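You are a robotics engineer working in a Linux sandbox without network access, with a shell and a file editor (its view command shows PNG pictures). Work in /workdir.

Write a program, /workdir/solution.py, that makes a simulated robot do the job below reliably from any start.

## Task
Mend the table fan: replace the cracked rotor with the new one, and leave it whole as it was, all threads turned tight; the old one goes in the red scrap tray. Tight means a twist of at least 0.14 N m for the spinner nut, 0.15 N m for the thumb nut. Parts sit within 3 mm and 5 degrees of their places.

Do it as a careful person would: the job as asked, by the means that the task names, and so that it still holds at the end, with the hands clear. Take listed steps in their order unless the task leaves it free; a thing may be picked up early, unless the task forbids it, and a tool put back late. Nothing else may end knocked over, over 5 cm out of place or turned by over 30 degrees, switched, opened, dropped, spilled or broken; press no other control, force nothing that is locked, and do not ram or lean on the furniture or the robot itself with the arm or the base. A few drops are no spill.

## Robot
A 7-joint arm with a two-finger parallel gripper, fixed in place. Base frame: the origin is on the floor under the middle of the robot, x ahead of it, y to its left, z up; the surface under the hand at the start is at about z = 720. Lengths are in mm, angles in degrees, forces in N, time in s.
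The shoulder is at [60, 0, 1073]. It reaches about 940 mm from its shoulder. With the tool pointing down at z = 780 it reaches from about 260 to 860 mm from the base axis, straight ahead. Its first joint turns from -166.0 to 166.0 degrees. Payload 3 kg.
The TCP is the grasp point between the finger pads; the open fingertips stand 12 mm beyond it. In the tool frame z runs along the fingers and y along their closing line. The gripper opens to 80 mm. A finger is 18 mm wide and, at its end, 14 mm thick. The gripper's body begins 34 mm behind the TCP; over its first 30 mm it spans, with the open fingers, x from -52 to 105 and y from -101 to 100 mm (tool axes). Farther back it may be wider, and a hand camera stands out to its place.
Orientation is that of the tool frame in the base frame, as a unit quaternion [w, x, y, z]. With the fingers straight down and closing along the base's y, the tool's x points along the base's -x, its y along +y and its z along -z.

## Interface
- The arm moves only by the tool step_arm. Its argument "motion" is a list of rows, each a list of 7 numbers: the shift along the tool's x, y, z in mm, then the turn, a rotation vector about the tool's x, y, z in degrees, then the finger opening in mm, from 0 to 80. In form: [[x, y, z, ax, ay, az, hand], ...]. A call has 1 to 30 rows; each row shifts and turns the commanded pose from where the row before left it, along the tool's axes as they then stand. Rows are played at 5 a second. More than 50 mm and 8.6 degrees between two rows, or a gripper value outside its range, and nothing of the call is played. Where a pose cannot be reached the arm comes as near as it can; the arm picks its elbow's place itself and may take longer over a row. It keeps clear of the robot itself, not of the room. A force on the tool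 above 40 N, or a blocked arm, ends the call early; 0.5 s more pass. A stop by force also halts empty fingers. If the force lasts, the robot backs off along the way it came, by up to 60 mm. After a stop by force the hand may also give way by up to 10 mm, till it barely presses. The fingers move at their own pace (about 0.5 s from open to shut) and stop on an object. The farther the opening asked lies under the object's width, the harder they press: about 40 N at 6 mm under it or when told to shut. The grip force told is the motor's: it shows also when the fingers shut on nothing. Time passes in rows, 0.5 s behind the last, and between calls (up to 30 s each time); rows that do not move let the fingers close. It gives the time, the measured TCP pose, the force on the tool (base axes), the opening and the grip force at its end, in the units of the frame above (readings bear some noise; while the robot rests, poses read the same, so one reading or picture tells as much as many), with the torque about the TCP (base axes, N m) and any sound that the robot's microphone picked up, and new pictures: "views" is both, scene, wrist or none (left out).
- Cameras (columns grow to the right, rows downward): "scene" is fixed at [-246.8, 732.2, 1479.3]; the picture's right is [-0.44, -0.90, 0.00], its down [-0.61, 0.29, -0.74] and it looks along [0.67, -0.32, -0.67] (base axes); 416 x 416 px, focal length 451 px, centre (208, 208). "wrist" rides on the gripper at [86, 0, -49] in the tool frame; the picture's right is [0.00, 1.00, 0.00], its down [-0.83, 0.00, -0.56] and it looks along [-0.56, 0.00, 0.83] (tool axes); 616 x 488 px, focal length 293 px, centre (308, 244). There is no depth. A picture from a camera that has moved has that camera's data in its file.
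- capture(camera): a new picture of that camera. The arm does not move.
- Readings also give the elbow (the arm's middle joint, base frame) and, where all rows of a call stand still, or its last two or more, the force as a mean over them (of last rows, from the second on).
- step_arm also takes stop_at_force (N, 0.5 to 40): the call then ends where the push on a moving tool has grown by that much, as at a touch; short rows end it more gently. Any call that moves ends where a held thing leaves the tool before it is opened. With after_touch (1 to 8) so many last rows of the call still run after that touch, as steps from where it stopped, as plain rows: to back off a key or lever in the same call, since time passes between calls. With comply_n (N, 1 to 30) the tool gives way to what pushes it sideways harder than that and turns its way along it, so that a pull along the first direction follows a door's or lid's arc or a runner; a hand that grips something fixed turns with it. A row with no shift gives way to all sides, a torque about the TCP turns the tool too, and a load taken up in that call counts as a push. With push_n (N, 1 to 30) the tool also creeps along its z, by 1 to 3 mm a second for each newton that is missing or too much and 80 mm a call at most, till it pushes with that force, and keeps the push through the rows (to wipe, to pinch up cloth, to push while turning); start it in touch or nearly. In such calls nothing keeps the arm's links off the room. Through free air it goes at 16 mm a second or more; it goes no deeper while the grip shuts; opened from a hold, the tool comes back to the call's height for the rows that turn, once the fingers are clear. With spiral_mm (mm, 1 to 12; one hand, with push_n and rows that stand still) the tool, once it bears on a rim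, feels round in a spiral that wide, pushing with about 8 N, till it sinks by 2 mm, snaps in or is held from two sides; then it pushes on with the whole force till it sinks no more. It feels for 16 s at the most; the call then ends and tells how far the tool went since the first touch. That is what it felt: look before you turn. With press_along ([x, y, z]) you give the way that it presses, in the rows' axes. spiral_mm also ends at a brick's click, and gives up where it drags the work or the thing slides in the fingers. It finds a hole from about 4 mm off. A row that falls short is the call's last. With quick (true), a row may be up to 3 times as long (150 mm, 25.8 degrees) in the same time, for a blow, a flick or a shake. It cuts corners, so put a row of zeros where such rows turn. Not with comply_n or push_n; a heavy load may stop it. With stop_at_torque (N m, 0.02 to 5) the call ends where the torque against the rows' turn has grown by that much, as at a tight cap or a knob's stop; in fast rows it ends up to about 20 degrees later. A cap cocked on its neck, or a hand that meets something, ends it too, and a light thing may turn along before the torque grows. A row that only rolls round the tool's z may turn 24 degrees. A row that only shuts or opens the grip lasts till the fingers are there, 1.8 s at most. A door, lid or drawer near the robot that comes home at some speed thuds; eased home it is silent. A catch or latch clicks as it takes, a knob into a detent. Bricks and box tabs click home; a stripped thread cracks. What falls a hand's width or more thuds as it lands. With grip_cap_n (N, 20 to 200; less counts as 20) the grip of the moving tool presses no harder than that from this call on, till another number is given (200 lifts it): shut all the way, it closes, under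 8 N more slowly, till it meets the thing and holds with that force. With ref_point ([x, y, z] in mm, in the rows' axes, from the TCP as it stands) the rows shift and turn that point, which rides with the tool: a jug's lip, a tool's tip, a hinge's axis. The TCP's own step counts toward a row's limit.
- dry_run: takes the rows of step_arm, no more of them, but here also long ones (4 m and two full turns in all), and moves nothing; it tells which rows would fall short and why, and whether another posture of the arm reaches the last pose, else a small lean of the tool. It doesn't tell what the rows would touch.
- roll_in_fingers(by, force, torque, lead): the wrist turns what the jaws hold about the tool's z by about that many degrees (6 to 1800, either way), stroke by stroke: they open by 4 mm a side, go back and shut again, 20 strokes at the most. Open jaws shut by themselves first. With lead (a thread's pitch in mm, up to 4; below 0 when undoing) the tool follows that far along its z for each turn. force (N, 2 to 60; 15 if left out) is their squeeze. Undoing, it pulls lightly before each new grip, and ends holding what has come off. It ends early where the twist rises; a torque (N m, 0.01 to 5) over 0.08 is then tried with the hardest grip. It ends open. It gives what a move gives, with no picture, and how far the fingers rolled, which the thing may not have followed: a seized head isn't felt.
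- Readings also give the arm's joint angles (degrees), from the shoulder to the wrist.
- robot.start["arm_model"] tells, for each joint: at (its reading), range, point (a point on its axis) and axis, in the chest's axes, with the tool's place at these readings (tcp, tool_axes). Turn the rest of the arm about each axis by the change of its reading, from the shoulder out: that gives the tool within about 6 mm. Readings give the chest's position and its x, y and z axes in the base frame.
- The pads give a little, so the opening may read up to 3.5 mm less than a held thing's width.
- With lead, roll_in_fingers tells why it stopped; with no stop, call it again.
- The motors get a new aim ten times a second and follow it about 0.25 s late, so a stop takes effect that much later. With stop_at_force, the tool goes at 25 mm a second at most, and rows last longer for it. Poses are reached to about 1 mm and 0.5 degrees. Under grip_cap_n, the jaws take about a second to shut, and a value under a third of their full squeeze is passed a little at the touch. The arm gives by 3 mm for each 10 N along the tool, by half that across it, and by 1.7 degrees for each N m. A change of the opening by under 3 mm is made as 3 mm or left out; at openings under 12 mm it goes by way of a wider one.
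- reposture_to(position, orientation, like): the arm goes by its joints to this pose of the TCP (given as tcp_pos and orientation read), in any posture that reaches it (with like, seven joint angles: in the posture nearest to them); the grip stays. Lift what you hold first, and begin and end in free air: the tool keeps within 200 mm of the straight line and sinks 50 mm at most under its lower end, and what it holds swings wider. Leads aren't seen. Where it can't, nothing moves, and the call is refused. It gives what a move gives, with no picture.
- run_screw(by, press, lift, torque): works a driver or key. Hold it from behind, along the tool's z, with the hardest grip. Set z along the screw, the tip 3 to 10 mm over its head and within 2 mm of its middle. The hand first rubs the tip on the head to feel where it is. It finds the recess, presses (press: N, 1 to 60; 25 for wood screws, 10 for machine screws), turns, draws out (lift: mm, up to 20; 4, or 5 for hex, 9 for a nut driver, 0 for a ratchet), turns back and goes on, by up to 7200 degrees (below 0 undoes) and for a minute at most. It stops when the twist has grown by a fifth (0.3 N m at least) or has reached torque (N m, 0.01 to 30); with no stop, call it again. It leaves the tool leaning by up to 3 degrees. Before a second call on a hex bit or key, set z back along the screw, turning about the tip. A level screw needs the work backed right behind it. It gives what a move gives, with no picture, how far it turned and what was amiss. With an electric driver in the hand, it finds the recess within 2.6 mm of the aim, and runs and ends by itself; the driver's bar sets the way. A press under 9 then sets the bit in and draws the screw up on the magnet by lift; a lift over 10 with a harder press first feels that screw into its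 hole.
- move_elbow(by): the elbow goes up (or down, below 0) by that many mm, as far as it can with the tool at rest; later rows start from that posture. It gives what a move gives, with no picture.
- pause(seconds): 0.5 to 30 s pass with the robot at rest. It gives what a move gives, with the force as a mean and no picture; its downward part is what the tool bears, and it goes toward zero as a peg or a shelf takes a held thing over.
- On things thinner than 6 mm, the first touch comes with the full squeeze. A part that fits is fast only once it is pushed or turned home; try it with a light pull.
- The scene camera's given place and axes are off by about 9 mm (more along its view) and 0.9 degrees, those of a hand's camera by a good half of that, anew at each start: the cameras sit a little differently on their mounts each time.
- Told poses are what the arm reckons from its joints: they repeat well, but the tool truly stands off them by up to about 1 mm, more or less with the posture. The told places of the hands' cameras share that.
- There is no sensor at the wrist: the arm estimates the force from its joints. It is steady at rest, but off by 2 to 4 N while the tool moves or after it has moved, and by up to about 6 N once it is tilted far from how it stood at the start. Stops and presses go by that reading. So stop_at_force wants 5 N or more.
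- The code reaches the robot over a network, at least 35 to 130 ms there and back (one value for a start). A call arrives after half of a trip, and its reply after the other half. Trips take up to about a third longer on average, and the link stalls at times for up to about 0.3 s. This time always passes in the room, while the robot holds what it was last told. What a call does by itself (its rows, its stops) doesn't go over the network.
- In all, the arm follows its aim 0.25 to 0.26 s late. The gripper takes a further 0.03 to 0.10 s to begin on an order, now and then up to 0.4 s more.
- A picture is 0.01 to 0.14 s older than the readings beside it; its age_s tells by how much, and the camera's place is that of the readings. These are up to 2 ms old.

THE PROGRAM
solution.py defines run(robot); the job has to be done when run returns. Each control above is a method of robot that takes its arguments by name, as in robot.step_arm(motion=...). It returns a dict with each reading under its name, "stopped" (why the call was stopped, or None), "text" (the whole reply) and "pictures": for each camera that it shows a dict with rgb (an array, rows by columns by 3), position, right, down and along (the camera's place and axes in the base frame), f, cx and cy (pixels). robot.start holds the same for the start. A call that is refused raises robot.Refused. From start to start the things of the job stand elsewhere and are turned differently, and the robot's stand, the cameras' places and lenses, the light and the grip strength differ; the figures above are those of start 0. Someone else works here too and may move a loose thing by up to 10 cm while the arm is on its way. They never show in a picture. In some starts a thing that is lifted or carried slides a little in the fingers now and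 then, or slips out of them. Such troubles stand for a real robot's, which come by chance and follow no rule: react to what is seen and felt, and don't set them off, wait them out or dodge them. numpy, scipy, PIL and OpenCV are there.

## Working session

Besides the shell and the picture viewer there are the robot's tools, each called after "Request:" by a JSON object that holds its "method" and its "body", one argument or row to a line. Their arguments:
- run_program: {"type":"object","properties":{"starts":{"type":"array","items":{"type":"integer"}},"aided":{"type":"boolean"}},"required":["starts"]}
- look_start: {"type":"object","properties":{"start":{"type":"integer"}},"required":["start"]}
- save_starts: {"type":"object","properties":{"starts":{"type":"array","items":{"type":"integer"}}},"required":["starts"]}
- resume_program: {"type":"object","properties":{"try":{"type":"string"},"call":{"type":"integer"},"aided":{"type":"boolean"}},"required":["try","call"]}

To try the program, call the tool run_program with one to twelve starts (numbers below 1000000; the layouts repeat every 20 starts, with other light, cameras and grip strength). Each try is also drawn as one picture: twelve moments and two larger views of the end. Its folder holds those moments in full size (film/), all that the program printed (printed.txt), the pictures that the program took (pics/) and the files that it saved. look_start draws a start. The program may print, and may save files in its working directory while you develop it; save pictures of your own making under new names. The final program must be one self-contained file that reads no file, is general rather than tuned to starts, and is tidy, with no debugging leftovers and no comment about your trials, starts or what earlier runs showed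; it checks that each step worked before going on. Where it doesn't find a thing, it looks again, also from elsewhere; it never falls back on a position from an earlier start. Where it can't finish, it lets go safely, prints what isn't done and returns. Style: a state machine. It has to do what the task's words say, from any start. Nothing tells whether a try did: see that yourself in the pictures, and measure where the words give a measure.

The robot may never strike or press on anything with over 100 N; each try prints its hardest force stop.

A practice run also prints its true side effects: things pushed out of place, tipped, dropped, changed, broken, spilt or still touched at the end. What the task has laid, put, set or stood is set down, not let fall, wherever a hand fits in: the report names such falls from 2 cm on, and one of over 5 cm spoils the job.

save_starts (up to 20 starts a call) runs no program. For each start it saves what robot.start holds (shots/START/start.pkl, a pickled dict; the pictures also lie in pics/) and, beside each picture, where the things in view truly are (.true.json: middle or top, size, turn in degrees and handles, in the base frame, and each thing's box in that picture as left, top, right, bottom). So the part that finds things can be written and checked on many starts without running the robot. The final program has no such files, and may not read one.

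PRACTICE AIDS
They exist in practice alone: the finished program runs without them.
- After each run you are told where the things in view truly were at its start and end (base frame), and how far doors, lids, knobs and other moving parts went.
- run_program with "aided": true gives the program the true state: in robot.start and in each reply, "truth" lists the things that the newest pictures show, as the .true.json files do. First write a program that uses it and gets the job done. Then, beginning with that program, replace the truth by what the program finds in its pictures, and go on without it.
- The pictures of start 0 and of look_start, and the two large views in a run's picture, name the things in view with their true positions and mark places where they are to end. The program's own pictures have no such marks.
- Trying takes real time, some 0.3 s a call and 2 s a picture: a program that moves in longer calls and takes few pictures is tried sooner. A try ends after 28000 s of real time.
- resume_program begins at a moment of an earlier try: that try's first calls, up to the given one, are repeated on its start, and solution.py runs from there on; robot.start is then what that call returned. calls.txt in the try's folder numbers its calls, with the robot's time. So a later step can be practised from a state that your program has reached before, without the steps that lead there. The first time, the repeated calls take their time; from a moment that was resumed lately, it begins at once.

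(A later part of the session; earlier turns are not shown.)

Request:
{"method": "run_program", "body": {
  "starts": [0,1,2,5,7,9,13,17],
  "aided": true
}}

```text
start 0: the program ran to its end; ended at 782 s after 382 calls; force stops 0; side effects: fan nut2 is still touched; picture: runs/015_start0/film.png
truly, at the start (base frame, mm): new rotor middle [298.0, 677.0, 739.0], turned -166.0 degrees; front grille middle [493.0, 450.0, 875.0], turned -45.0 degrees; spinner nut middle [484.0, 442.0, 856.0], turned -45.0 degrees; thumb nut middle [565.0, 523.0, 867.0], turned -45.0 degrees; thumb nut middle [374.0, 471.0, 867.0], turned -45.0 degrees; thumb nut middle [514.0, 332.0, 867.0], turned -45.0 degrees; cracked rotor middle [489.0, 443.0, 827.0], turned -45.0 degrees; fan scrap top [699.0, 227.0, 724.0], turned -81.0 degrees; teal table fan middle [493.0, 450.0, 794.0], turned -45.0 degrees
truly, at the end (base frame, mm): new rotor middle [298.0, 677.0, 739.0], turned -166.0 degrees; front grille middle [490.0, 452.0, 875.0], turned -45.0 degrees; spinner nut middle [482.0, 444.0, 856.0], turned -45.0 degrees; thumb nut middle [562.0, 525.0, 867.0], turned -45.0 degrees; thumb nut middle [372.0, 473.0, 873.0], turned -78.0 degrees; cracked rotor middle [486.0, 445.0, 827.0], turned -45.0 degrees; teal table fan middle [490.0, 452.0, 794.0], turned -45.0 degrees; leaflet middle [774.0, 590.0, 853.0], turned -46.0 degrees; red scrap tray middle [699.0, 227.0, 737.0], turned -81.0 degrees
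INJECT 1 thumb nut #82 188s
   lies [([68.0, 697.0, 731.0], 90, 486)]
   search #96 17s ASTRAY [ 68.3 697.0] [([68.0, 697.0, 731.0], 90, 486)]
   examine 90 [ 68.5 696.9 720.0   0.0   0.0 174.6] [([68.0, 697.0, 731.0], 90, 486)]
   rescue #105 -> SEARCH UNKNOWN
   search #130 14s ASTRAY [ 81.6 700.0] [([82.0, 700.0, 728.0], 0, 475)]
#146 rescue: the thumb nut is not seen where it was
   search #149 16s ASTRAY [144.6 719.1] [([145.0, 719.0, 728.0], 0, 435)]
   examine 0 [144.6 719.2 720.9   0.0   0.0   0.0] [([145.0, 719.0, 728.0], 0, 435)]
   rescue #158 -> CHOOSE TABLE
INJECT 2 thumb nut #176 369s
   lies [([60.0, 707.0, 728.0], 180, 498)]
   search #196 14s ASTRAY [ 59.9 706.7] [([60.0, 707.0, 728.0], 180, 498)]
   examine 180 [ 60.0 707.0 720.2   0.0   0.0   0.0] [([60.0, 707.0, 728.0], 180, 498)]
   rescue #205 -> SEARCH UNKNOWN
   search #230 14s ASTRAY [ 74.7 696.8] [([75.0, 697.0, 731.0], 58, 480)]
   examine 60 [ 75.0 697.3 719.9   0.0   0.0  -3.5] [([75.0, 697.0, 731.0], 58, 480)]
   rescue #239 -> SEARCH UNKNOWN
   search #264 14s ASTRAY [ 88.6 706.3] [([88.0, 706.0, 731.0], 90, 474)]
   examine 90 [ 88.7 706.1 719.9   0.0   0.0 178.6] [([88.0, 706.0, 731.0], 90, 474)]
   rescue #273 -> SEARCH UNKNOWN
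   search #298 14s ASTRAY [ 75.8 699.6] [([76.0, 700.0, 728.0], 0, 480)]
   examine 0 [ 76.2 699.7 720.9   0.0   0.0   0.0] [([76.0, 700.0, 728.0], 0, 480)]
   rescue #307 -> CHOOSE TABLE
INJECT near thumb nut #325 671s
   search #328 14s ASTRAY [507.6 288.4] [([508.0, 288.0, 728.0], 0, 157)]
   rescue #337 -> SEARCH UNKNOWN
   search #349 14s ASTRAY [ 75.6 700.1] [([76.0, 700.0, 728.0], 0, 480)]
   examine 0 [ 75.6 700.2 721.0   0.0   0.0   0.0] [([76.0, 700.0, 728.0], 0, 480)]
   rescue #358 -> CHOOSE TABLE
RECOVERED thumb nut 772s

start 1: the program ran to its end; ended at 690 s after 332 calls; force stops 0; side effects: fan nut2 is still touched; picture: runs/015_start1/film.png
truly, at the start (base frame, mm): new rotor middle [32.0, 552.0, 739.0], turned 84.0 degrees; front grille middle [351.0, 379.0, 875.0], turned -45.0 degrees; spinner nut middle [343.0, 371.0, 856.0], turned -45.0 degrees; thumb nut middle [424.0, 452.0, 867.0], turned -45.0 degrees; thumb nut middle [233.0, 401.0, 867.0], turned -45.0 degrees; thumb nut middle [372.0, 261.0, 867.0], turned -45.0 degrees; cracked rotor middle [347.0, 373.0, 827.0], turned -45.0 degrees; fan scrap top [594.0, 158.0, 724.0], turned -40.0 degrees; teal table fan middle [351.0, 380.0, 794.0], turned -45.0 degrees; leaflet middle [503.0, 585.0, 853.0], turned -50.0 degrees
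truly, at the end (base frame, mm): new rotor middle [73.0, 520.0, 739.0], turned 83.0 degrees; front grille middle [350.0, 381.0, 875.0], turned -46.0 degrees; spinner nut middle [342.0, 373.0, 856.0], turned -46.0 degrees; thumb nut middle [232.0, 403.0, 873.0], turned -33.0 degrees; thumb nut middle [370.0, 262.0, 867.0], turned -46.0 degrees; cracked rotor middle [346.0, 374.0, 827.0], turned -46.0 degrees; fan scrap top [594.0, 158.0, 724.0], turned -40.0 degrees; teal table fan middle [350.0, 381.0, 794.0], turned -46.0 degrees; leaflet middle [503.0, 585.0, 853.0], turned -50.0 degrees
INJECT near thumb nut #81 186s
   search #84 16s ASTRAY [221.7 440.0] [([222.0, 440.0, 728.0], 0, 138)]
   rescue #95 -> SEARCH UNKNOWN
   search #107 14s ASTRAY [144.8 746.6] [([145.0, 746.0, 728.0], 0, 422)]
   examine 0 [144.9 746.2 720.4   0.0   0.0   0.0] [([145.0, 746.0, 728.0], 0, 422)]
   rescue #116 -> CHOOSE TABLE
INJECT 1 thumb nut #134 291s
   lies [([139.0, 745.0, 731.0], 90, 424)]
   search #148 14s ASTRAY [139.5 745.3] [([139.0, 745.0, 731.0], 90, 424)]
   examine 90 [139.6 745.2 719.4   0.0   0.0 169.7] [([139.0, 745.0, 731.0], 90, 424)]
   rescue #157 -> SEARCH UNKNOWN
   search #183 14s ASTRAY [144.8 746.3] [([145.0, 746.0, 728.0], 0, 422)]
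   examine 0 [144.8 746.0 720.6   0.0   0.0   0.0] [([145.0, 746.0, 728.0], 0, 422)]
   rescue #192 -> CHOOSE TABLE
INJECT 2 thumb nut #210 444s
   lies [([152.0, 746.0, 728.0], 180, 419)]
   search #230 14s ASTRAY [152.0 746.0] [([152.0, 746.0, 728.0], 180, 419)]
   examine 180 [151.8 746.0 719.7   0.0   0.0   0.0] [([152.0, 746.0, 728.0], 180, 419)]
   rescue #239 -> SEARCH UNKNOWN
   search #264 14s ASTRAY [144.3 744.9] [([145.0, 744.0, 731.0], 58, 420)]
   examine 60 [145.3 744.3 719.5   0.0   0.0  -7.5] [([145.0, 744.0, 731.0], 58, 420)]
   rescue #273 -> SEARCH UNKNOWN
   search #299 14s ASTRAY [155.3 742.1] [([155.0, 741.0, 728.0], 0, 413)]
   examine 0 [155.1 741.6 720.3   0.0   0.0   0.0] [([155.0, 741.0, 728.0], 0, 413)]
   rescue #308 -> CHOOSE TABLE
RECOVERED thumb nut 680s

start 2: the program ran to its end; ended at 828 s after 388 calls; force stops 0; side effects: fan nut2 is still touched; picture: runs/015_start2/film.png
truly, at the start (base frame, mm): new rotor middle [247.0, 701.0, 739.0], turned -89.0 degrees; front grille middle [528.0, 485.0, 875.0], turned -45.0 degrees; spinner nut middle [520.0, 477.0, 856.0], turned -45.0 degrees; thumb nut middle [600.0, 558.0, 867.0], turned -45.0 degrees; thumb nut middle [410.0, 507.0, 867.0], turned -45.0 degrees; thumb nut middle [549.0, 367.0, 867.0], turned -45.0 degrees; cracked rotor middle [524.0, 479.0, 827.0], turned -45.0 degrees; fan scrap top [725.0, 246.0, 724.0], turned -53.0 degrees
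truly, at the end (base frame, mm): new rotor middle [247.0, 701.0, 739.0], turned -89.0 degrees; front grille middle [524.0, 486.0, 875.0], turned -46.0 degrees; spinner nut middle [515.0, 478.0, 856.0], turned -46.0 degrees; thumb nut middle [598.0, 557.0, 867.0], turned -46.0 degrees; thumb nut middle [406.0, 510.0, 873.0], turned -13.0 degrees; thumb nut middle [543.0, 367.0, 867.0], turned -46.0 degrees; cracked rotor middle [520.0, 479.0, 827.0], turned -46.0 degrees; fan scrap top [725.0, 246.0, 724.0], turned -53.0 degrees; teal table fan middle [524.0, 486.0, 794.0], turned -46.0 degrees; leaflet middle [751.0, 685.0, 853.0], turned -46.0 degrees; red scrap tray middle [725.0, 246.0, 737.0], turned -53.0 degrees
INJECT near thumb nut #84 204s
   search #87 13s ASTRAY [579.5 362.3] [([579.0, 363.0, 728.0], 0, 131)]
#100 rescue: the fingers did not close on the thumb nut
   search #103 16s ASTRAY [485.7 332.6] [([485.0, 333.0, 728.0], 0, 149)]
   rescue #112 -> SEARCH UNKNOWN
   search #125 15s ASTRAY [804.6  20.3] [([804.0, 21.0, 728.0], 0, 540)]
   examine 0 [804.7  20.7 720.7   0.0   0.0   0.0] [([804.0, 21.0, 728.0], 0, 540)]
   rescue #134 -> CHOOSE TABLE
INJECT 1 thumb nut #152 341s
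   lies [([801.0, 25.0, 731.0], 90, 535)]
   search #166 16s ASTRAY [800.9  24.0] [([801.0, 25.0, 731.0], 90, 535)]
   examine 90 [801.4  24.1 720.3   0.0   0.0  89.8] [([801.0, 25.0, 731.0], 90, 535)]
   rescue #175 -> SEARCH UNKNOWN
   search #200 15s ASTRAY [802.2  34.5] [([802.0, 35.0, 731.0], 90, 527)]
   examine 90 [802.2  35.2 720.0   0.0   0.0 279.0] [([802.0, 35.0, 731.0], 90, 527)]
   rescue #209 -> SEARCH UNKNOWN
   search #235 14s ASTRAY [796.3   0.8] [([795.0, 1.0, 731.0], 90, 552)]
   examine 90 [796.0   0.5 720.0   0.0   0.0  80.7] [([795.0, 1.0, 731.0], 90, 552)]
   rescue #244 -> SEARCH UNKNOWN
   search #269 14s ASTRAY [805.2  17.8] [([804.0, 18.0, 728.0], 0, 542)]
   examine 0 [805.1  17.9 720.7   0.0   0.0   0.0] [([804.0, 18.0, 728.0], 0, 542)]
   rescue #278 -> CHOOSE TABLE
INJECT 2 thumb nut #296 647s
   lies [([812.0, 24.0, 731.0], 90, 542)]
   search #316 14s ASTRAY [812.2  23.5] [([812.0, 24.0, 731.0], 90, 542)]
   examine 90 [812.4  23.5 720.0   0.0   0.0   3.9] [([812.0, 24.0, 731.0], 90, 542)]
   rescue #325 -> SEARCH UNKNOWN
   search #351 14s ASTRAY [806.7  13.8] [([806.0, 15.0, 728.0], 0, 546)]
   examine 0 [806.6  14.2 720.9   0.0   0.0   0.0] [([806.0, 15.0, 728.0], 0, 546)]
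   rescue #360 -> CHOOSE TABLE
RECOVERED thumb nut 811s

start 5: the program ran to its end; ended at 264 s after 119 calls; force stops 0; side effects: none; picture: runs/015_start5/film.png
truly, at the start (base frame, mm): new rotor middle [227.0, 594.0, 739.0], turned 32.0 degrees; front grille middle [422.0, 450.0, 875.0], turned -45.0 degrees; spinner nut middle [414.0, 442.0, 856.0], turned -45.0 degrees; thumb nut middle [494.0, 523.0, 867.0], turned -45.0 degrees; thumb nut middle [304.0, 471.0, 867.0], turned -45.0 degrees; thumb nut middle [443.0, 332.0, 867.0], turned -45.0 degrees; cracked rotor middle [418.0, 443.0, 827.0], turned -45.0 degrees; fan scrap top [705.0, 272.0, 724.0], turned -22.0 degrees
truly, at the end (base frame, mm): new rotor middle [226.0, 594.0, 739.0], turned 32.0 degrees; front grille middle [419.0, 452.0, 875.0], turned -44.0 degrees; spinner nut middle [411.0, 443.0, 856.0], turned -44.0 degrees; thumb nut middle [490.0, 525.0, 867.0], turned -44.0 degrees; thumb nut middle [400.0, 617.0, 728.0], turned -108.0 degrees; thumb nut middle [443.0, 334.0, 867.0], turned -44.0 degrees; cracked rotor middle [416.0, 444.0, 827.0], turned -45.0 degrees; fan scrap top [705.0, 272.0, 724.0], turned -22.0 degrees; teal table fan middle [420.0, 452.0, 794.0], turned -44.0 degrees; leaflet middle [588.0, 698.0, 853.0], turned -41.0 degrees
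INJECT near thumb nut #81 200s
   search #84 12s ASTRAY [399.7 616.7] [([400.0, 617.0, 728.0], 0, 174)]
#93 rescue: the hand has no room to stoop
   search #94 12s ASTRAY [400.0 616.5] [([400.0, 617.0, 728.0], 0, 174)]
#101 rescue: the hand has no room to stoop
   search #102 12s ASTRAY [400.0 616.8] [([400.0, 617.0, 728.0], 0, 174)]
#109 rescue: the hand has no room to stoop
   search #110 13s ASTRAY [399.9 616.9] [([400.0, 617.0, 728.0], 0, 174)]
#117 rescue: the hand has no room to stoop
Stopped, because the hand has no room to stoop. Not done:
- the thumb nut is still to go to the fan

start 7: the program ran to its end; ended at 570 s after 254 calls; force stops 1, the hardest at 40 N; side effects: none; picture: runs/015_start7/film.png
truly, at the start (base frame, mm): new rotor middle [56.0, 686.0, 739.0], turned -171.0 degrees; front grille middle [316.0, 415.0, 875.0], turned -45.0 degrees; spinner nut middle [308.0, 407.0, 856.0], turned -45.0 degrees; thumb nut middle [388.0, 487.0, 867.0], turned -45.0 degrees; thumb nut middle [197.0, 436.0, 867.0], turned -45.0 degrees; thumb nut middle [337.0, 296.0, 867.0], turned -45.0 degrees; cracked rotor middle [312.0, 408.0, 827.0], turned -45.0 degrees; fan scrap top [494.0, 199.0, 724.0], turned -28.0 degrees; teal table fan middle [316.0, 415.0, 794.0], turned -45.0 degrees; red scrap tray middle [494.0, 199.0, 737.0], turned -28.0 degrees; leaflet middle [554.0, 614.0, 853.0], turned -45.0 degrees
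truly, at the end (base frame, mm): new rotor middle [56.0, 686.0, 739.0], turned -171.0 degrees; front grille middle [322.0, 422.0, 875.0], turned -51.0 degrees; thumb nut middle [402.0, 486.0, 867.0], turned -51.0 degrees; thumb nut middle [61.0, 480.0, 731.0], turned -79.0 degrees; fan scrap top [494.0, 199.0, 724.0], turned -28.0 degrees; teal table fan middle [322.0, 422.0, 794.0], turned -51.0 degrees
INJECT 2 thumb nut #79 185s
   lies [([66.0, 482.0, 728.0], 180, 252)]
   search #99 16s ASTRAY [ 66.6 481.7] [([66.0, 482.0, 728.0], 180, 252)]
   examine 180 [ 65.9 482.1 720.5   0.0   0.0   0.0] [([66.0, 482.0, 728.0], 180, 252)]
   rescue #108 -> SEARCH UNKNOWN
   search #130 15s ASTRAY [ 67.6 481.5] [([67.0, 482.0, 731.0], 90, 251)]
   examine 90 [ 66.4 481.6 720.5   0.0   0.0 178.5] [([67.0, 482.0, 731.0], 90, 251)]
   rescue #139 -> SEARCH UNKNOWN
   search #162 16s ASTRAY [ 75.2 483.4] [([74.0, 484.0, 731.0], 90, 245)]
   examine 90 [ 73.8 483.9 720.5   0.0   0.0 195.1] [([74.0, 484.0, 731.0], 90, 245)]
#186 rescue: the hand has no room to lean
   search #189 15s ASTRAY [ 59.8 480.5] [([60.0, 481.0, 731.0], 90, 257)]
   examine 90 [ 59.7 480.7 719.8   0.0   0.0   2.4] [([60.0, 481.0, 731.0], 90, 257)]
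#221 rescue: the hand has no room to lean
   search #224 14s ASTRAY [ 61.6 479.8] [([61.0, 480.0, 731.0], 58, 256)]
   examine 60 [ 61.5 480.2 719.6   0.0   0.0 178.6] [([61.0, 480.0, 731.0], 58, 256)]
#240 rescue: the thumb nut does not come to stand free and upright
   examine 60 [ 61.5 480.2 719.7   0.0   0.0 179.7] [([61.0, 480.0, 731.0], 58, 256)]
#250 rescue: the thumb nut does not come to stand free and upright
Stopped, because the thumb nut does not come to stand free and upright. Not done:
- the thumb nut is still to go to the fan

start 9: the program ran to its end; ended at 836 s after 426 calls; force stops 0; side effects: fan nut2 on the floor; picture: runs/015_start9/film.png
truly, at the start (base frame, mm): new rotor middle [129.0, 598.0, 739.0], turned 58.0 degrees; front grille middle [422.0, 379.0, 875.0], turned -45.0 degrees; spinner nut middle [414.0, 371.0, 856.0], turned -45.0 degrees; thumb nut middle [494.0, 452.0, 867.0], turned -45.0 degrees; thumb nut middle [304.0, 401.0, 867.0], turned -45.0 degrees; thumb nut middle [443.0, 261.0, 867.0], turned -45.0 degrees; cracked rotor middle [418.0, 373.0, 827.0], turned -45.0 degrees; fan scrap top [747.0, 235.0, 724.0], turned -27.0 degrees
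truly, at the end (base frame, mm): new rotor middle [129.0, 598.0, 739.0], turned 58.0 degrees; front grille middle [420.0, 380.0, 875.0], turned -44.0 degrees; thumb nut middle [492.0, 453.0, 867.0], turned -44.0 degrees; thumb nut middle [443.0, 262.0, 867.0], turned -44.0 degrees; cracked rotor middle [417.0, 373.0, 827.0], turned -45.0 degrees; fan scrap top [747.0, 235.0, 724.0], turned -27.0 degrees; red scrap tray middle [747.0, 235.0, 737.0], turned -27.0 degrees
INJECT 2 thumb nut #82 195s
   lies [([594.0, 33.0, 728.0], 180, 385)]
   search #102 16s ASTRAY [593.3  32.7] [([594.0, 33.0, 728.0], 180, 385)]
   examine 180 [593.3  32.6 719.7   0.0   0.0   0.0] [([594.0, 33.0, 728.0], 180, 385)]
   rescue #111 -> SEARCH UNKNOWN
   search #136 15s ASTRAY [587.7  39.1] [([588.0, 41.0, 731.0], 58, 375)]
   examine 60 [587.6  39.8 719.6   0.0   0.0  97.5] [([588.0, 41.0, 731.0], 58, 375)]
   rescue #145 -> SEARCH UNKNOWN
   search #170 14s ASTRAY [588.3  47.6] [([589.0, 48.0, 728.0], 0, 369)]
   examine 0 [588.6  47.6 720.4   0.0   0.0   0.0] [([589.0, 48.0, 728.0], 0, 369)]
   rescue #179 -> CHOOSE TABLE
INJECT near thumb nut #197 432s
   search #201 269s ASTRAY [892.1 279.3] [([400.0, 1071.0, 11.0], 90, 699)]
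   examine 60 [888.6 274.5 719.9   0.0   0.0 153.2] [([400.0, 1071.0, 11.0], 90, 699)]
#344 rescue: the hand has no room to lean
   search #345 23s ASTRAY [890.7 282.8] [([400.0, 1071.0, 11.0], 90, 699)]
   examine 60 [889.4 282.6 719.9   0.0   0.0 217.7] [([400.0, 1071.0, 11.0], 90, 699)]
#369 rescue: the hand has no room to lean
   search #370 46s ASTRAY [891.6 279.2] [([400.0, 1071.0, 11.0], 90, 699)]
#405 rescue: the thumb nut is not seen where it was
   search #406 16s ASTRAY [890.1 283.2] [([400.0, 1071.0, 11.0], 90, 699)]
   examine 60 [890.1 281.8 719.9   0.0   0.0 182.0] [([400.0, 1071.0, 11.0], 90, 699)]
#424 rescue: the hand has no room to lean
Stopped, because the hand has no room to lean. Not done:
- the thumb nut is still to go to the fan

start 13: the program ran to its end; ended at 662 s after 328 calls; force stops 0; side effects: fan nut2 is still touched; picture: runs/015_start13/film.png
truly, at the start (base frame, mm): new rotor middle [200.0, 596.0, 739.0], turned -51.0 degrees; front grille middle [422.0, 379.0, 875.0], turned -45.0 degrees; spinner nut middle [414.0, 371.0, 856.0], turned -45.0 degrees; thumb nut middle [494.0, 452.0, 867.0], turned -45.0 degrees; thumb nut middle [304.0, 401.0, 867.0], turned -45.0 degrees; thumb nut middle [443.0, 261.0, 867.0], turned -45.0 degrees; cracked rotor middle [418.0, 373.0, 827.0], turned -45.0 degrees; fan scrap top [576.0, 157.0, 724.0], turned -45.0 degrees; teal table fan middle [422.0, 380.0, 794.0], turned -45.0 degrees; red scrap tray middle [576.0, 157.0, 737.0], turned -45.0 degrees
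truly, at the end (base frame, mm): new rotor middle [200.0, 596.0, 739.0], turned -51.0 degrees; front grille middle [421.0, 380.0, 875.0], turned -45.0 degrees; spinner nut middle [413.0, 372.0, 856.0], turned -45.0 degrees; thumb nut middle [303.0, 401.0, 873.0], turned 173.0 degrees; cracked rotor middle [417.0, 373.0, 827.0], turned -45.0 degrees; fan scrap top [576.0, 157.0, 724.0], turned -45.0 degrees; teal table fan middle [422.0, 380.0, 794.0], turned -45.0 degrees; red scrap tray middle [576.0, 157.0, 737.0], turned -45.0 degrees; leaflet middle [660.0, 633.0, 853.0], turned -50.0 degrees
INJECT 2 thumb nut #79 181s
   lies []
   search #99 14s ASTRAY [-33.6 648.4] []
   examine 180 [-34.1 649.2 719.6   0.0   0.0   0.0] []
   rescue #108 -> SEARCH UNKNOWN
   search #133 14s ASTRAY [-24.7 649.2] [([-25.0, 651.0, 731.0], 90, 519)]
   examine 90 [-24.9 650.1 719.6   0.0   0.0   3.3] [([-25.0, 651.0, 731.0], 90, 519)]
   rescue #142 -> SEARCH UNKNOWN
   search #167 16s ASTRAY [-28.2 653.3] [([-28.0, 654.0, 728.0], 0, 523)]
   examine 0 [-28.3 654.0 720.4   0.0   0.0   0.0] [([-28.0, 654.0, 728.0], 0, 523)]
   rescue #176 -> CHOOSE TABLE
INJECT near thumb nut #194 407s
   search #197 15s ASTRAY [277.1 437.5] [([278.0, 438.0, 728.0], 0, 150)]
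   rescue #206 -> SEARCH UNKNOWN
   search #219 14s ASTRAY [-18.4 655.0] [([-18.0, 656.0, 728.0], 0, 516)]
   examine 0 [-18.1 655.4 720.2   0.0   0.0   0.0] [([-18.0, 656.0, 728.0], 0, 516)]
   rescue #228 -> CHOOSE TABLE
INJECT 1 thumb nut #246 512s
   lies [([-23.0, 652.0, 731.0], 90, 518)]
   search #260 14s ASTRAY [-23.2 650.7] [([-23.0, 652.0, 731.0], 90, 518)]
   examine 90 [-22.8 651.9 719.4   0.0   0.0 182.4] [([-23.0, 652.0, 731.0], 90, 518)]
   rescue #269 -> SEARCH UNKNOWN
   search #294 14s ASTRAY [-18.4 652.0] [([-18.0, 653.0, 728.0], 0, 514)]
   examine 0 [-18.6 652.6 720.4   0.0   0.0   0.0] [([-18.0, 653.0, 728.0], 0, 514)]
   rescue #303 -> CHOOSE TABLE
RECOVERED thumb nut 652s

start 17: the program ran to its end; ended at 655 s after 324 calls; force stops 0; side effects: fan nut2 is still touched; picture: runs/015_start17/film.png
truly, at the start (base frame, mm): new rotor middle [151.0, 611.0, 739.0], turned 94.0 degrees; front grille middle [422.0, 379.0, 875.0], turned -45.0 degrees; spinner nut middle [414.0, 371.0, 856.0], turned -45.0 degrees; thumb nut middle [494.0, 452.0, 867.0], turned -45.0 degrees; thumb nut middle [304.0, 401.0, 867.0], turned -45.0 degrees; thumb nut middle [443.0, 261.0, 867.0], turned -45.0 degrees; cracked rotor middle [418.0, 373.0, 827.0], turned -45.0 degrees; fan scrap top [669.0, 139.0, 724.0], turned -73.0 degrees; teal table fan middle [422.0, 380.0, 794.0], turned -45.0 degrees
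truly, at the end (base frame, mm): new rotor middle [151.0, 611.0, 739.0], turned 94.0 degrees; front grille middle [421.0, 380.0, 875.0], turned -45.0 degrees; spinner nut middle [413.0, 372.0, 856.0], turned -45.0 degrees; thumb nut middle [493.0, 453.0, 867.0], turned -45.0 degrees; thumb nut middle [302.0, 401.0, 873.0], turned 92.0 degrees; thumb nut middle [443.0, 262.0, 867.0], turned -45.0 degrees; cracked rotor middle [417.0, 373.0, 827.0], turned -45.0 degrees; fan scrap top [669.0, 139.0, 724.0], turned -73.0 degrees; teal table fan middle [421.0, 380.0, 794.0], turned -45.0 degrees; leaflet middle [576.0, 616.0, 853.0], turned -33.0 degrees
INJECT 1 thumb nut #81 186s
   lies [([-43.0, 665.0, 731.0], 90, 542)]
   search #95 16s ASTRAY [-42.9 664.2] [([-43.0, 665.0, 731.0], 90, 542)]
   examine 90 [-42.9 664.8 719.4   0.0   0.0   9.1] [([-43.0, 665.0, 731.0], 90, 542)]
   rescue #104 -> SEARCH UNKNOWN
   search #129 16s ASTRAY [-44.7 660.2] [([-45.0, 660.0, 728.0], 0, 541)]
   examine 0 [-44.8 660.4 720.3   0.0   0.0   0.0] [([-45.0, 660.0, 728.0], 0, 541)]
   rescue #138 -> CHOOSE TABLE
INJECT 2 thumb nut #156 335s
   lies [([-51.0, 667.0, 731.0], 90, 550)]
   search #176 14s ASTRAY [-51.1 665.6] [([-51.0, 667.0, 731.0], 90, 550)]
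   examine 90 [-51.2 666.1 719.2   0.0   0.0  96.0] [([-51.0, 667.0, 731.0], 90, 550)]
   rescue #185 -> SEARCH UNKNOWN
   search #211 14s ASTRAY [-41.3 662.0] [([-42.0, 662.0, 728.0], 0, 539)]
   examine 0 [-41.5 662.1 720.4   0.0   0.0   0.0] [([-42.0, 662.0, 728.0], 0, 539)]
   rescue #220 -> CHOOSE TABLE
INJECT near thumb nut #238 494s
   search #242 13s ASTRAY [278.1 349.4] [([278.0, 349.0, 728.0], 0, 136)]
#256 rescue: the hand has no room to lean
   search #259 13s ASTRAY [222.1 326.7] [([223.0, 327.0, 731.0], 90, 195)]
   examine 90 [221.7 326.8 719.9   0.0   0.0  49.9] [([223.0, 327.0, 731.0], 90, 195)]
   rescue #268 -> SEARCH UNKNOWN
   search #291 14s ASTRAY [-45.1 660.9] [([-45.0, 661.0, 728.0], 0, 541)]
   examine 0 [-45.1 660.5 720.4   0.0   0.0   0.0] [([-45.0, 661.0, 728.0], 0, 541)]
   rescue #300 -> CHOOSE TABLE
RECOVERED thumb nut 646s
```

```bash
cd /workdir/runs && sed -n '/^RESCUE #162\|^RESCUE #17[0-9]/,/^RESCUE #19/p' 015_start7/log.txt | grep -v attitude | cut -c1-220 | head -50; echo; grep -n "STOP" 015_start7/log.txt | cut -c1-250 | tail -22; echo; sed -n '/^RESCUE #25[01]/,/^SEARCH/p' 015_start17/log.txt | cut -c1-250; echo; sed -n '/^RESCUE #9[456]/,/^SEARCH/p' 015_start2/log.txt | cut -c1-250
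```

```text
RESCUE #171 rt1786 thumb nut ASTRAY > FAN
  #172 396s 10r [ 75.0 483.0 923.9  -0.3   0.3  13.3] F [1.0 1.1 2.7] Tz-0.02 w38.8 ff0.0 T(74 484 b716 y-75 t90) 
  #173 398s 4r [ 74.9 482.7 785.1   0.0  -0.3  13.1] F [0.0 0.0 1.2] Tz0.12 w38.8 ff0.0 T(74 484 b716 y-75 t90) 
  #174 399s LOOK49 [ 75.2 482.9 785.1   0.0  -0.3  13.1] F [-0.1  0.4  1.4] Tz0.03 w38.8 ff0.0 T(74 484 b716 y-75 t90) 
  #175 400s LOOK50 [ 75.2 482.9 785.2   0.0  -0.3  13.1] F [-0.1  0.4  1.4] Tz0.04 w38.8 ff0.1 T(74 484 b716 y-75 t90) 
      fit best  [ 77.1 484.8 720.6   0.0   0.0   0.0] 0.72
      fit best  [ 76.5 484.4 720.4   0.0   0.0  13.2] 0.72
      fit best  [ 75.9 485.5 720.3   0.0   0.0  32.4] 0.61
      fit best  [ 75.6 485.9 720.3   0.0   0.0  73.2] 0.64
      fit best  [ 73.8 485.0 720.3   0.0   0.0 122.1] 0.48
      fit best  [ 74.4 484.1 720.4   0.0   0.0 183.6] 0.51
      fit best  [ 74.4 483.9 720.3   0.0   0.0 212.5] 0.46
      fit best  [ 76.0 482.9 720.4   0.0   0.0 283.1] 0.42
      fit best  [ 76.2 483.2 720.3   0.0   0.0 318.6] 0.62
      fit best  [ 77.0 484.8 720.4   0.0   0.0  13.5] 0.63
      fit best  [ 76.5 485.0 720.4   0.0   0.0  39.4] 0.53
      fit best  [ 75.9 485.4 720.5   0.0   0.0  79.5] 0.60
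      fit best  [ 74.1 485.7 720.3   0.0   0.0 144.6] 0.54
      fit best  [ 73.8 483.9 720.5   0.0   0.0 195.1] 1.00
      fit best  [ 74.1 483.7 720.3   0.0   0.0 209.7] 0.69
      fit best  [ 75.7 482.6 720.3   0.0   0.0 258.1] 0.47
      fit best  [ 76.6 483.5 720.4   0.0   0.0 317.3] 0.45
      fit best  [ 78.8 485.6 720.6   0.0   0.0   0.0] 0.48
  #176 402s 4r [ 74.3 483.6 925.1   0.2   0.1  15.3] F [-0.6  1.5 -0.3] Tz0.02 w38.8 ff0.0 T(74 484 b716 y-75 t90) 
  #177 406s 16rf [ 74.2 483.7 845.8   0.1   0.1  14.9] F [-1.2 -0.7  2.0] Tz0.0 w38.8 ff0.1 T(74 484 b716 y-75 t90) 
  #178 411s 22rf [ 74.4 483.7 737.8  -0.5  -0.3  15.3] F [0.0 0.8 1.5] Tz0.19 w38.8 ff0.1 T(74 484 b716 y-75 t90) 
  #179 412s 1r [ 74.3 483.7 737.8  -0.5  -0.3  15.3] F [0.1 0.8 1.4] Tz0.19 w20.5 ff41.2 T(75 484 b716 y-75 t90) 
  #180 417s 23rf [ 74.5 483.8 848.7  -0.5  -0.3  15.3] F [ 2.5 -1.0  1.4] Tz-0.08 w20.5 ff41.0 T(75 484 b827 y-75 t90) 
  #181 418s 2r [ 73.9 483.7 924.4   0.0   0.0  15.4] F [-1.1  0.1  0.7] Tz0.08 w20.5 ff40.7 T(74 484 b902 y-75 t90) 
  #182 423s 21r [ 60.2 480.5 924.7   0.0   0.3 179.7] F [ 0.6 -1.0  0.7] Tz0.03 w20.5 ff41.0 T(60 480 b902 y89 t90) 
  #183 427s 16rf [ 60.7 480.6 847.8  -0.1  -0.2 180.0] F [-2.0  0.8  1.9] Tz0.11 w20.5 ff41.2 T(60 480 b826 y90 t90) 
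  #184 433s 23rf [ 60.3 480.7 737.5  -0.1  -0.2 180.1] F [0.4 0.6 0.5] Tz0.14 w20.5 ff40.9 T(60 481 b716 y90 t90) STOP stopped in row 23: the force on the tool changed by as much as was asked; t
  #185 434s 1r [ 60.4 480.7 737.6   0.0   0.3 180.0] F [1.2 0.7 1.1] Tz0.04 w32.7 ff0.1 T(60 481 b716 y90 t90) 
  #186 434s 6rf [ 60.3 480.7 737.6  -0.1  -0.2 180.1] F [0.6 0.6 0.9] Tz0.14 w32.7 ff0.1 T(60 481 b716 y90 t90) 
!! rescue: Trouble the hand has no room to lean
BACK_OFF #186 rt1938 thumb nut UNKNOWN > FAN
  #187 436s 1r [ 60.2 480.6 737.6   0.3  -0.3 180.1] F [0.1 0.5 0.7] Tz0.12 w28.5 ff0.1 T(60 481 b716 y90 t90) 
  #188 437s 5rf [ 60.8 480.8 762.3   0.3  -0.3 180.1] F [-0.2 -1.5  2.1] Tz-0.07 w28.5 ff0.1 T(60 481 b716 y90 t90) 
  #189 439s 4r [ 60.0 481.3 924.6   0.3  -0.3 180.0] F [-0.7 -1.1 -0.3] Tz-0.03 w28.5 ff0.1 T(60 481 b716 y90 t90) 
CHOOSE #189 rt1947 thumb nut UNKNOWN > FAN
SEARCH #189 rt1947 thumb nut UNKNOWN > FAN
  #190 440s 3r [  60.2  481.5 1020.6    0.3   -0.3  180.0] F [ 1.1 -0.8  0.4] Tz0.19 w59.7 ff0.0 T(60 481 b716 y90 t90) 
  #191 443s 12r [  60.1  449.8 1020.4   -0.2   -0.1   89.8] F [-1.1  0.3  0.8] Tz0.09 w59.7 ff0.0 T(60 481 b716 y90 t90) 
  #192 444s LOOK51 [  60.0  449.9 1020.4   -0.2   -0.1   90.2] F [-1.1  0.4  0.9] Tz0.1 w59.7 ff0.0 T(60 481 b716 y90 t90) 
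      fit best  [ 56.9 481.0 720.3   0.0   0.0   0.0] 0.54
      fit best  [ 58.1 479.4 720.3   0.0   0.0 -17.2] 0.63
      fit best  [ 57.4 480.7 720.3   0.0   0.0  49.2] 0.65
      fit best  [ 57.5 481.8 720.3   0.0   0.0  81.2] 0.58
      fit best  [ 56.0 481.7 720.3   0.0   0.0 134.2] 0.54
      fit best  [ 56.1 480.4 720.3   0.0   0.0 194.5] 0.60

142:  #65 169s 8rf [209.5 645.5 736.2  -0.2   0.2 202.0] F [ 0.5 -0.5  1.6] Tz-0.08 w20.9 ff41.0 T(209 645 b720 y-48 t0) STOP stopped in row 7: the force on the tool changed by as much as was asked; th
172:  #82 196s 22rf [ 60.4 479.8 736.0  -0.0  -0.2 180.0] F [-0.4 -0.4  0.3] Tz-0.1 w20.5 ff40.8 T(60 480 b720 y-69 t0) STOP stopped in row 22: the force on the tool passed its limit at 40 N (the read
570:  #184 433s 23rf [ 60.3 480.7 737.5  -0.1  -0.2 180.1] F [0.4 0.6 0.5] Tz0.14 w20.5 ff40.9 T(60 481 b716 y90 t90) STOP stopped in row 23: the force on the tool changed by as much as was asked; t

RESCUE #251 rt2028 thumb nut ASTRAY > FAN
  #252 516s 7r [228.3 341.6 923.6   0.2   0.2   9.3] F [0.0 0.1 1.0] Tz0.11 w38.7 ff0.1 T(278 349 b720 y-97 t0) 
  #253 520s 18rf [228.5 341.9 834.9   4.6 -27.3   9.2] F [-1.7  1.0  0.3] Tz0.17 w38.7 ff0.1 T(278 349 b720 y-97 t0) 
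  #254 525s 23rf [279.0 350.4 736.8   4.4 -26.8   9.7] F [-2.6 -0.4  1.3] Tz0.23 w38.7 ff0.0 T(278 349 b720 y-97 t0) 
  #255 526s 1r [279.0 350.4 736.8   4.4 -26.8   9.7] F [-2.4 -0.3  1.3] Tz0.22 w20.8 ff36.9 T(278 350 b720 y-101 t0) 
  #256 531s 22rf [237.6 343.5 817.2   4.4 -26.8   9.8] F [-0.5  0.0  0.5] Tz0.28 w20.8 ff36.6 T(236 344 b800 y-101 t0) STOP stopped in row 20: the arm was blocked (arm near the robot's body); the com
!! rescue: Trouble the hand has no room to lean
BACK_OFF #256 rt2097 thumb nut UNKNOWN > FAN
  #257 532s 1r [237.6 343.4 817.2   4.4 -26.8   9.8] F [-0.1 -0.4  0.7] Tz0.32 w28.8 ff0.0 T(223 327 b716 y-39 t90) 
  #258 534s 5rf [238.0 343.3 842.0   4.4 -26.7   9.8] F [-1.1 -0.4 -1.4] Tz0.04 w28.8 ff0.1 T(223 327 b716 y-39 t90) 
  #259 535s 2r [237.0 343.5 923.4   4.4 -26.6   9.8] F [-0.9  0.4  0.0] Tz0.13 w28.8 ff0.1 T(223 327 b716 y-39 t90) 
CHOOSE #259 rt2109 thumb nut UNKNOWN > FAN
SEARCH #259 rt2109 thumb nut UNKNOWN > FAN

RESCUE #96 rt1051 thumb nut ASTRAY > FAN
  #97 226s 11r [603.8 317.7 925.3   0.1   0.2 117.9] F [ 1.2 -0.3  1.4] Tz0.06 w38.8 ff0.2 T(579 363 b720 y147 t0) 
  #98 230s 19rf [604.1 316.1 834.6  24.5  12.9 117.9] F [0.9 2.1 0.5] Tz0.19 w38.8 ff0.1 T(579 363 b720 y147 t0) 
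  #99 236s 23rf [580.0 362.4 736.5  24.8  13.0 118.1] F [-1.3  1.1  1.4] Tz0.07 w38.8 ff0.0 T(548 369 b859 y-44 t0) 
  #100 237s 1r [579.8 362.2 736.9  24.9  13.0 117.9] F [-0.3  0.7  0.3] Tz0.06 w0.0 ff31.7 T(548 369 b859 y-44 t0) 
!! rescue: Trouble the fingers did not close on the thumb nut
BACK_OFF #100 rt1090 thumb nut UNKNOWN > FAN
  #101 238s 1r [579.8 362.2 736.9  24.9  13.0 117.9] F [-0.3  0.7  0.2] Tz0.04 w29.0 ff0.0 T(548 369 b859 y-44 t0) 
  #102 240s 5rf [580.4 362.7 762.6  24.9  13.1 117.9] F [ 0.8  0.7 -1.5] Tz-0.06 w29.0 ff0.1 T(547 369 b859 y-45 t0) 
  #103 241s 4r [579.0 363.2 924.4  24.8  13.0 118.1] F [-0.4  0.8 -0.4] Tz-0.05 w29.0 ff0.0 T(543 367 b859 y-46 t0) 
CHOOSE #103 rt1111 thumb nut UNKNOWN > FAN
SEARCH #103 rt1111 thumb nut UNKNOWN > FAN
```

View /workdir/runs/015_start7/film.png

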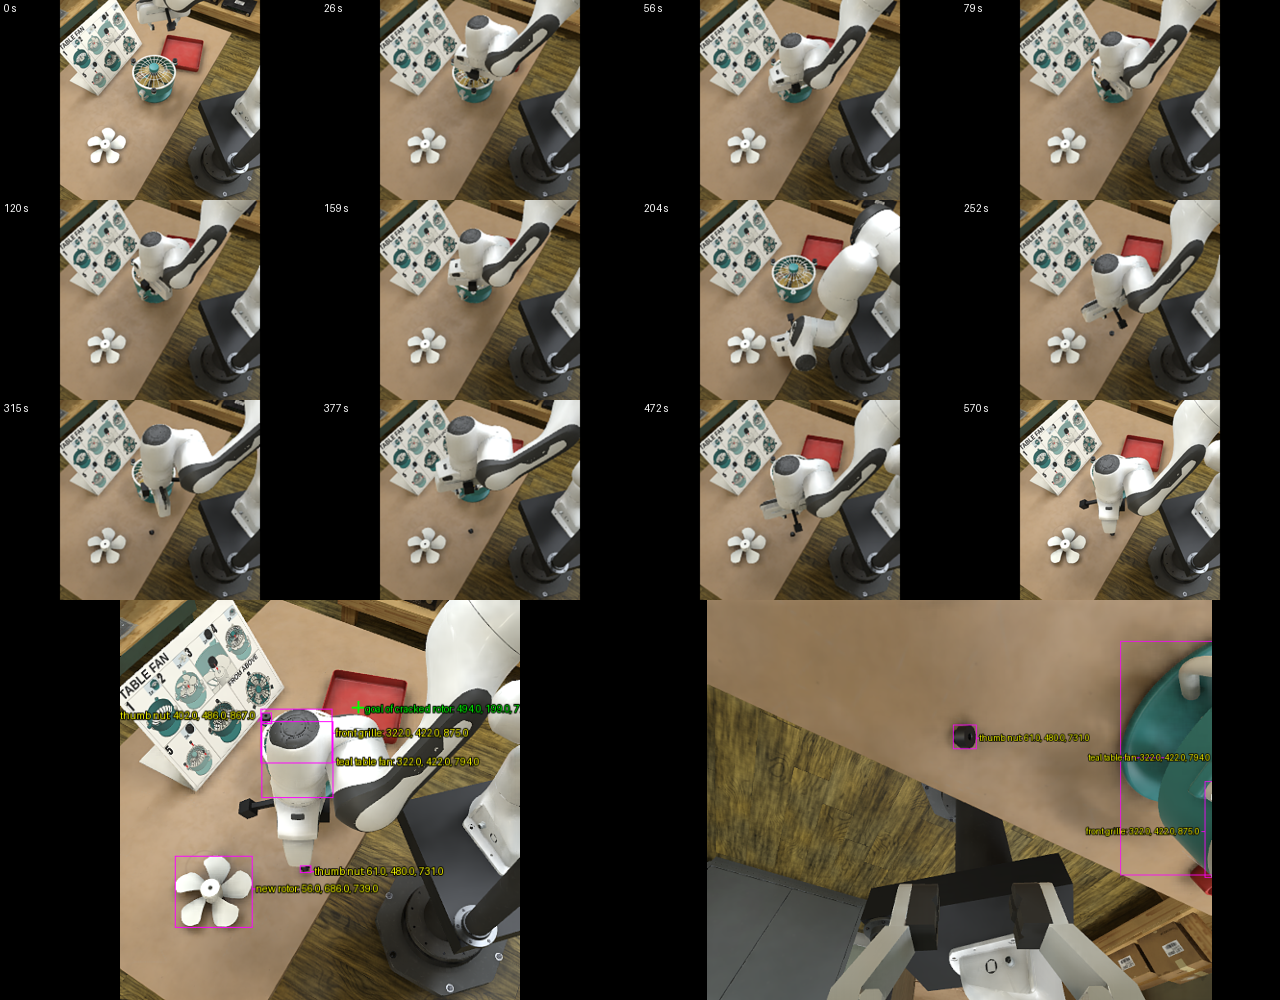

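```bash
cd /workdir/runs && sed -n '184,188p' 015_start7/calls.txt | cut -c1-400; sed -n '/^RESCUE #3[0-9][0-9]/,/^SEARCH/p' 015_start9/log.txt | grep -v "fit best" | cut -c1-200 | head -24; grep -h "attitude" 015_start9/log.txt | awk '$2>870 && $2<900' | head -20; for s in 0 1 2 7 13 17; do awk '/^[A-Z_]+ #/{st=$1} /attitude/{ if(st=="RESCUE") printf("%s/%s ", $(NF-1), $NF)}' 015_start$s/log.txt; echo; done
```

```text
184 432.6 s step_arm
185 433.6 s step_arm
186 434.4 s step_arm
187 435.7 s step_arm
188 437.3 s step_arm
RESCUE #335 rt2765 thumb nut ASTRAY > FAN
  #336 709s 5r [818.7 254.7 966.7   0.0  -0.1  15.7] F [ 0.4  1.0 -0.1] Tz-0.06 w39.0 ff0.1 T(443 262 b859 y-44 t0) 
  #337 710s 5r [819.7 254.9 957.2   0.0   0.0  15.7] F [ 0.7  0.0 -0.5] Tz-0.09 w39.0 ff0.0 T(443 262 b859 y-44 t0) 
  #338 711s LOOK122 [819.7 254.9 957.2   0.0   0.0  15.7] F [ 0.7  0.1 -0.5] Tz-0.09 w39.0 ff0.0 T(443 262 b859 y-44 t0) 
  #339 712s 2r [820.1 253.9 956.9   0.0  -0.1  15.7] F [ 1.2  0.0 -0.2] Tz-0.05 w39.0 ff0.1 T(443 262 b859 y-44 t0) 
  #340 713s 5r [822.0 254.0 948.5   0.0  -0.3  15.2] F [-0.2 -0.1  0.7] Tz0.02 w39.0 ff0.1 T(443 262 b859 y-44 t0) 
  #341 714s LOOK123 [822.0 254.0 948.4   0.0  -0.2  15.2] F [-0.2 -0.1  0.7] Tz0.02 w39.0 ff0.1 T(443 262 b859 y-44 t0) 
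      attitude [888.6 274.5 719.9   0.0   0.0 153.2] 0.63 60
  #342 716s 18r [822.3 253.1 947.4   0.1  -0.3  19.2] F [-0.2  0.5  0.7] Tz0.12 w39.0 ff0.0 T(443 262 b859 y-44 t0) 
  #343 717s 17r [822.6 254.0 946.6   0.3  -0.3  23.1] F [-0.4  0.4  0.2] Tz-0.08 w39.0 ff0.0 T(443 262 b859 y-44 t0) 
  #344 718s 25rf [823.6 253.3 942.8   0.2  -0.3  28.4] F [ 0.2  0.1 -0.4] Tz-0.05 w39.0 ff0.1 T(443 262 b859 y-44 t0) 
!! rescue: Trouble the hand has no room to lean
BACK_OFF #344 rt2798 thumb nut UNKNOWN > FAN
  #345 718s 1r [823.7 253.4 942.7   0.2  -0.3  28.4] F [-0.1  0.1  0.3] Tz-0.03 w29.0 ff0.0 T(443 262 b859 y-44 t0) 
CHOOSE #345 rt2800 thumb nut UNKNOWN > FAN
SEARCH #345 rt2800 thumb nut UNKNOWN > FAN
RESCUE #360 rt2864 thumb nut ASTRAY > FAN
  #361 744s 5r [817.1 257.4 968.1  -0.1   0.1  18.8] F [ 0.3  0.9 -0.2] Tz-0.04 w39.0 ff0.1 T(443 262 b859 y-44 t0) 
  #362 745s 5r [818.0 257.9 959.0  -0.1   0.1  18.9] F [-1.6  1.3 -0.6] Tz-0.05 w39.0 ff0.1 T(443 262 b859 y-44 t0) 
  #363 746s LOOK131 [817.9 257.8 958.7  -0.1   0.1  18.9] F [-1.6  1.3 -0.6] Tz-0.06 w39.0 ff0.0 T(443 262 b859 y-44 t0) 
  #364 746s 2r [818.4 257.1 957.6  -0.1   0.1  18.8] F [-1.3  1.2 -0.4] Tz-0.02 w39.0 ff0.0 T(443 262 b859 y-44 t0) 
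  #365 748s 5r [818.8 258.5 953.7  -0.1  -0.0  18.9] F [-1.1  0.8  0.2] Tz-0.05 w39.0 ff0.0 T(443 262 b859 y-44 t0) 
  #366 748s LOOK132 [818.8 258.5 953.8  -0.1  -0.0  18.9] F [-1.2  0.7  0.2] Tz-0.05 w39.0 ff0.0 T(443 262 b859 y-44 t0) 
      attitude [889.4 282.6 719.9   0.0   0.0 217.7] 0.62 60
0.87/90 0.00/0 0.98/0 0.99/180 0.87/60 0.84/90 0.97/0 0.99/0 
0.99/0 0.89/90 0.99/0 0.98/180 0.91/60 0.99/0 
0.99/0 0.99/90 1.00/90 0.95/90 0.98/0 0.97/90 1.00/0 
0.94/180 1.00/90 1.00/90 0.92/90 0.92/60 0.94/60 
1.00/180 0.93/90 0.99/0 1.00/0 0.95/90 0.99/0 
0.86/90 0.99/0 0.86/90 0.99/0 0.98/90 0.99/0 
```

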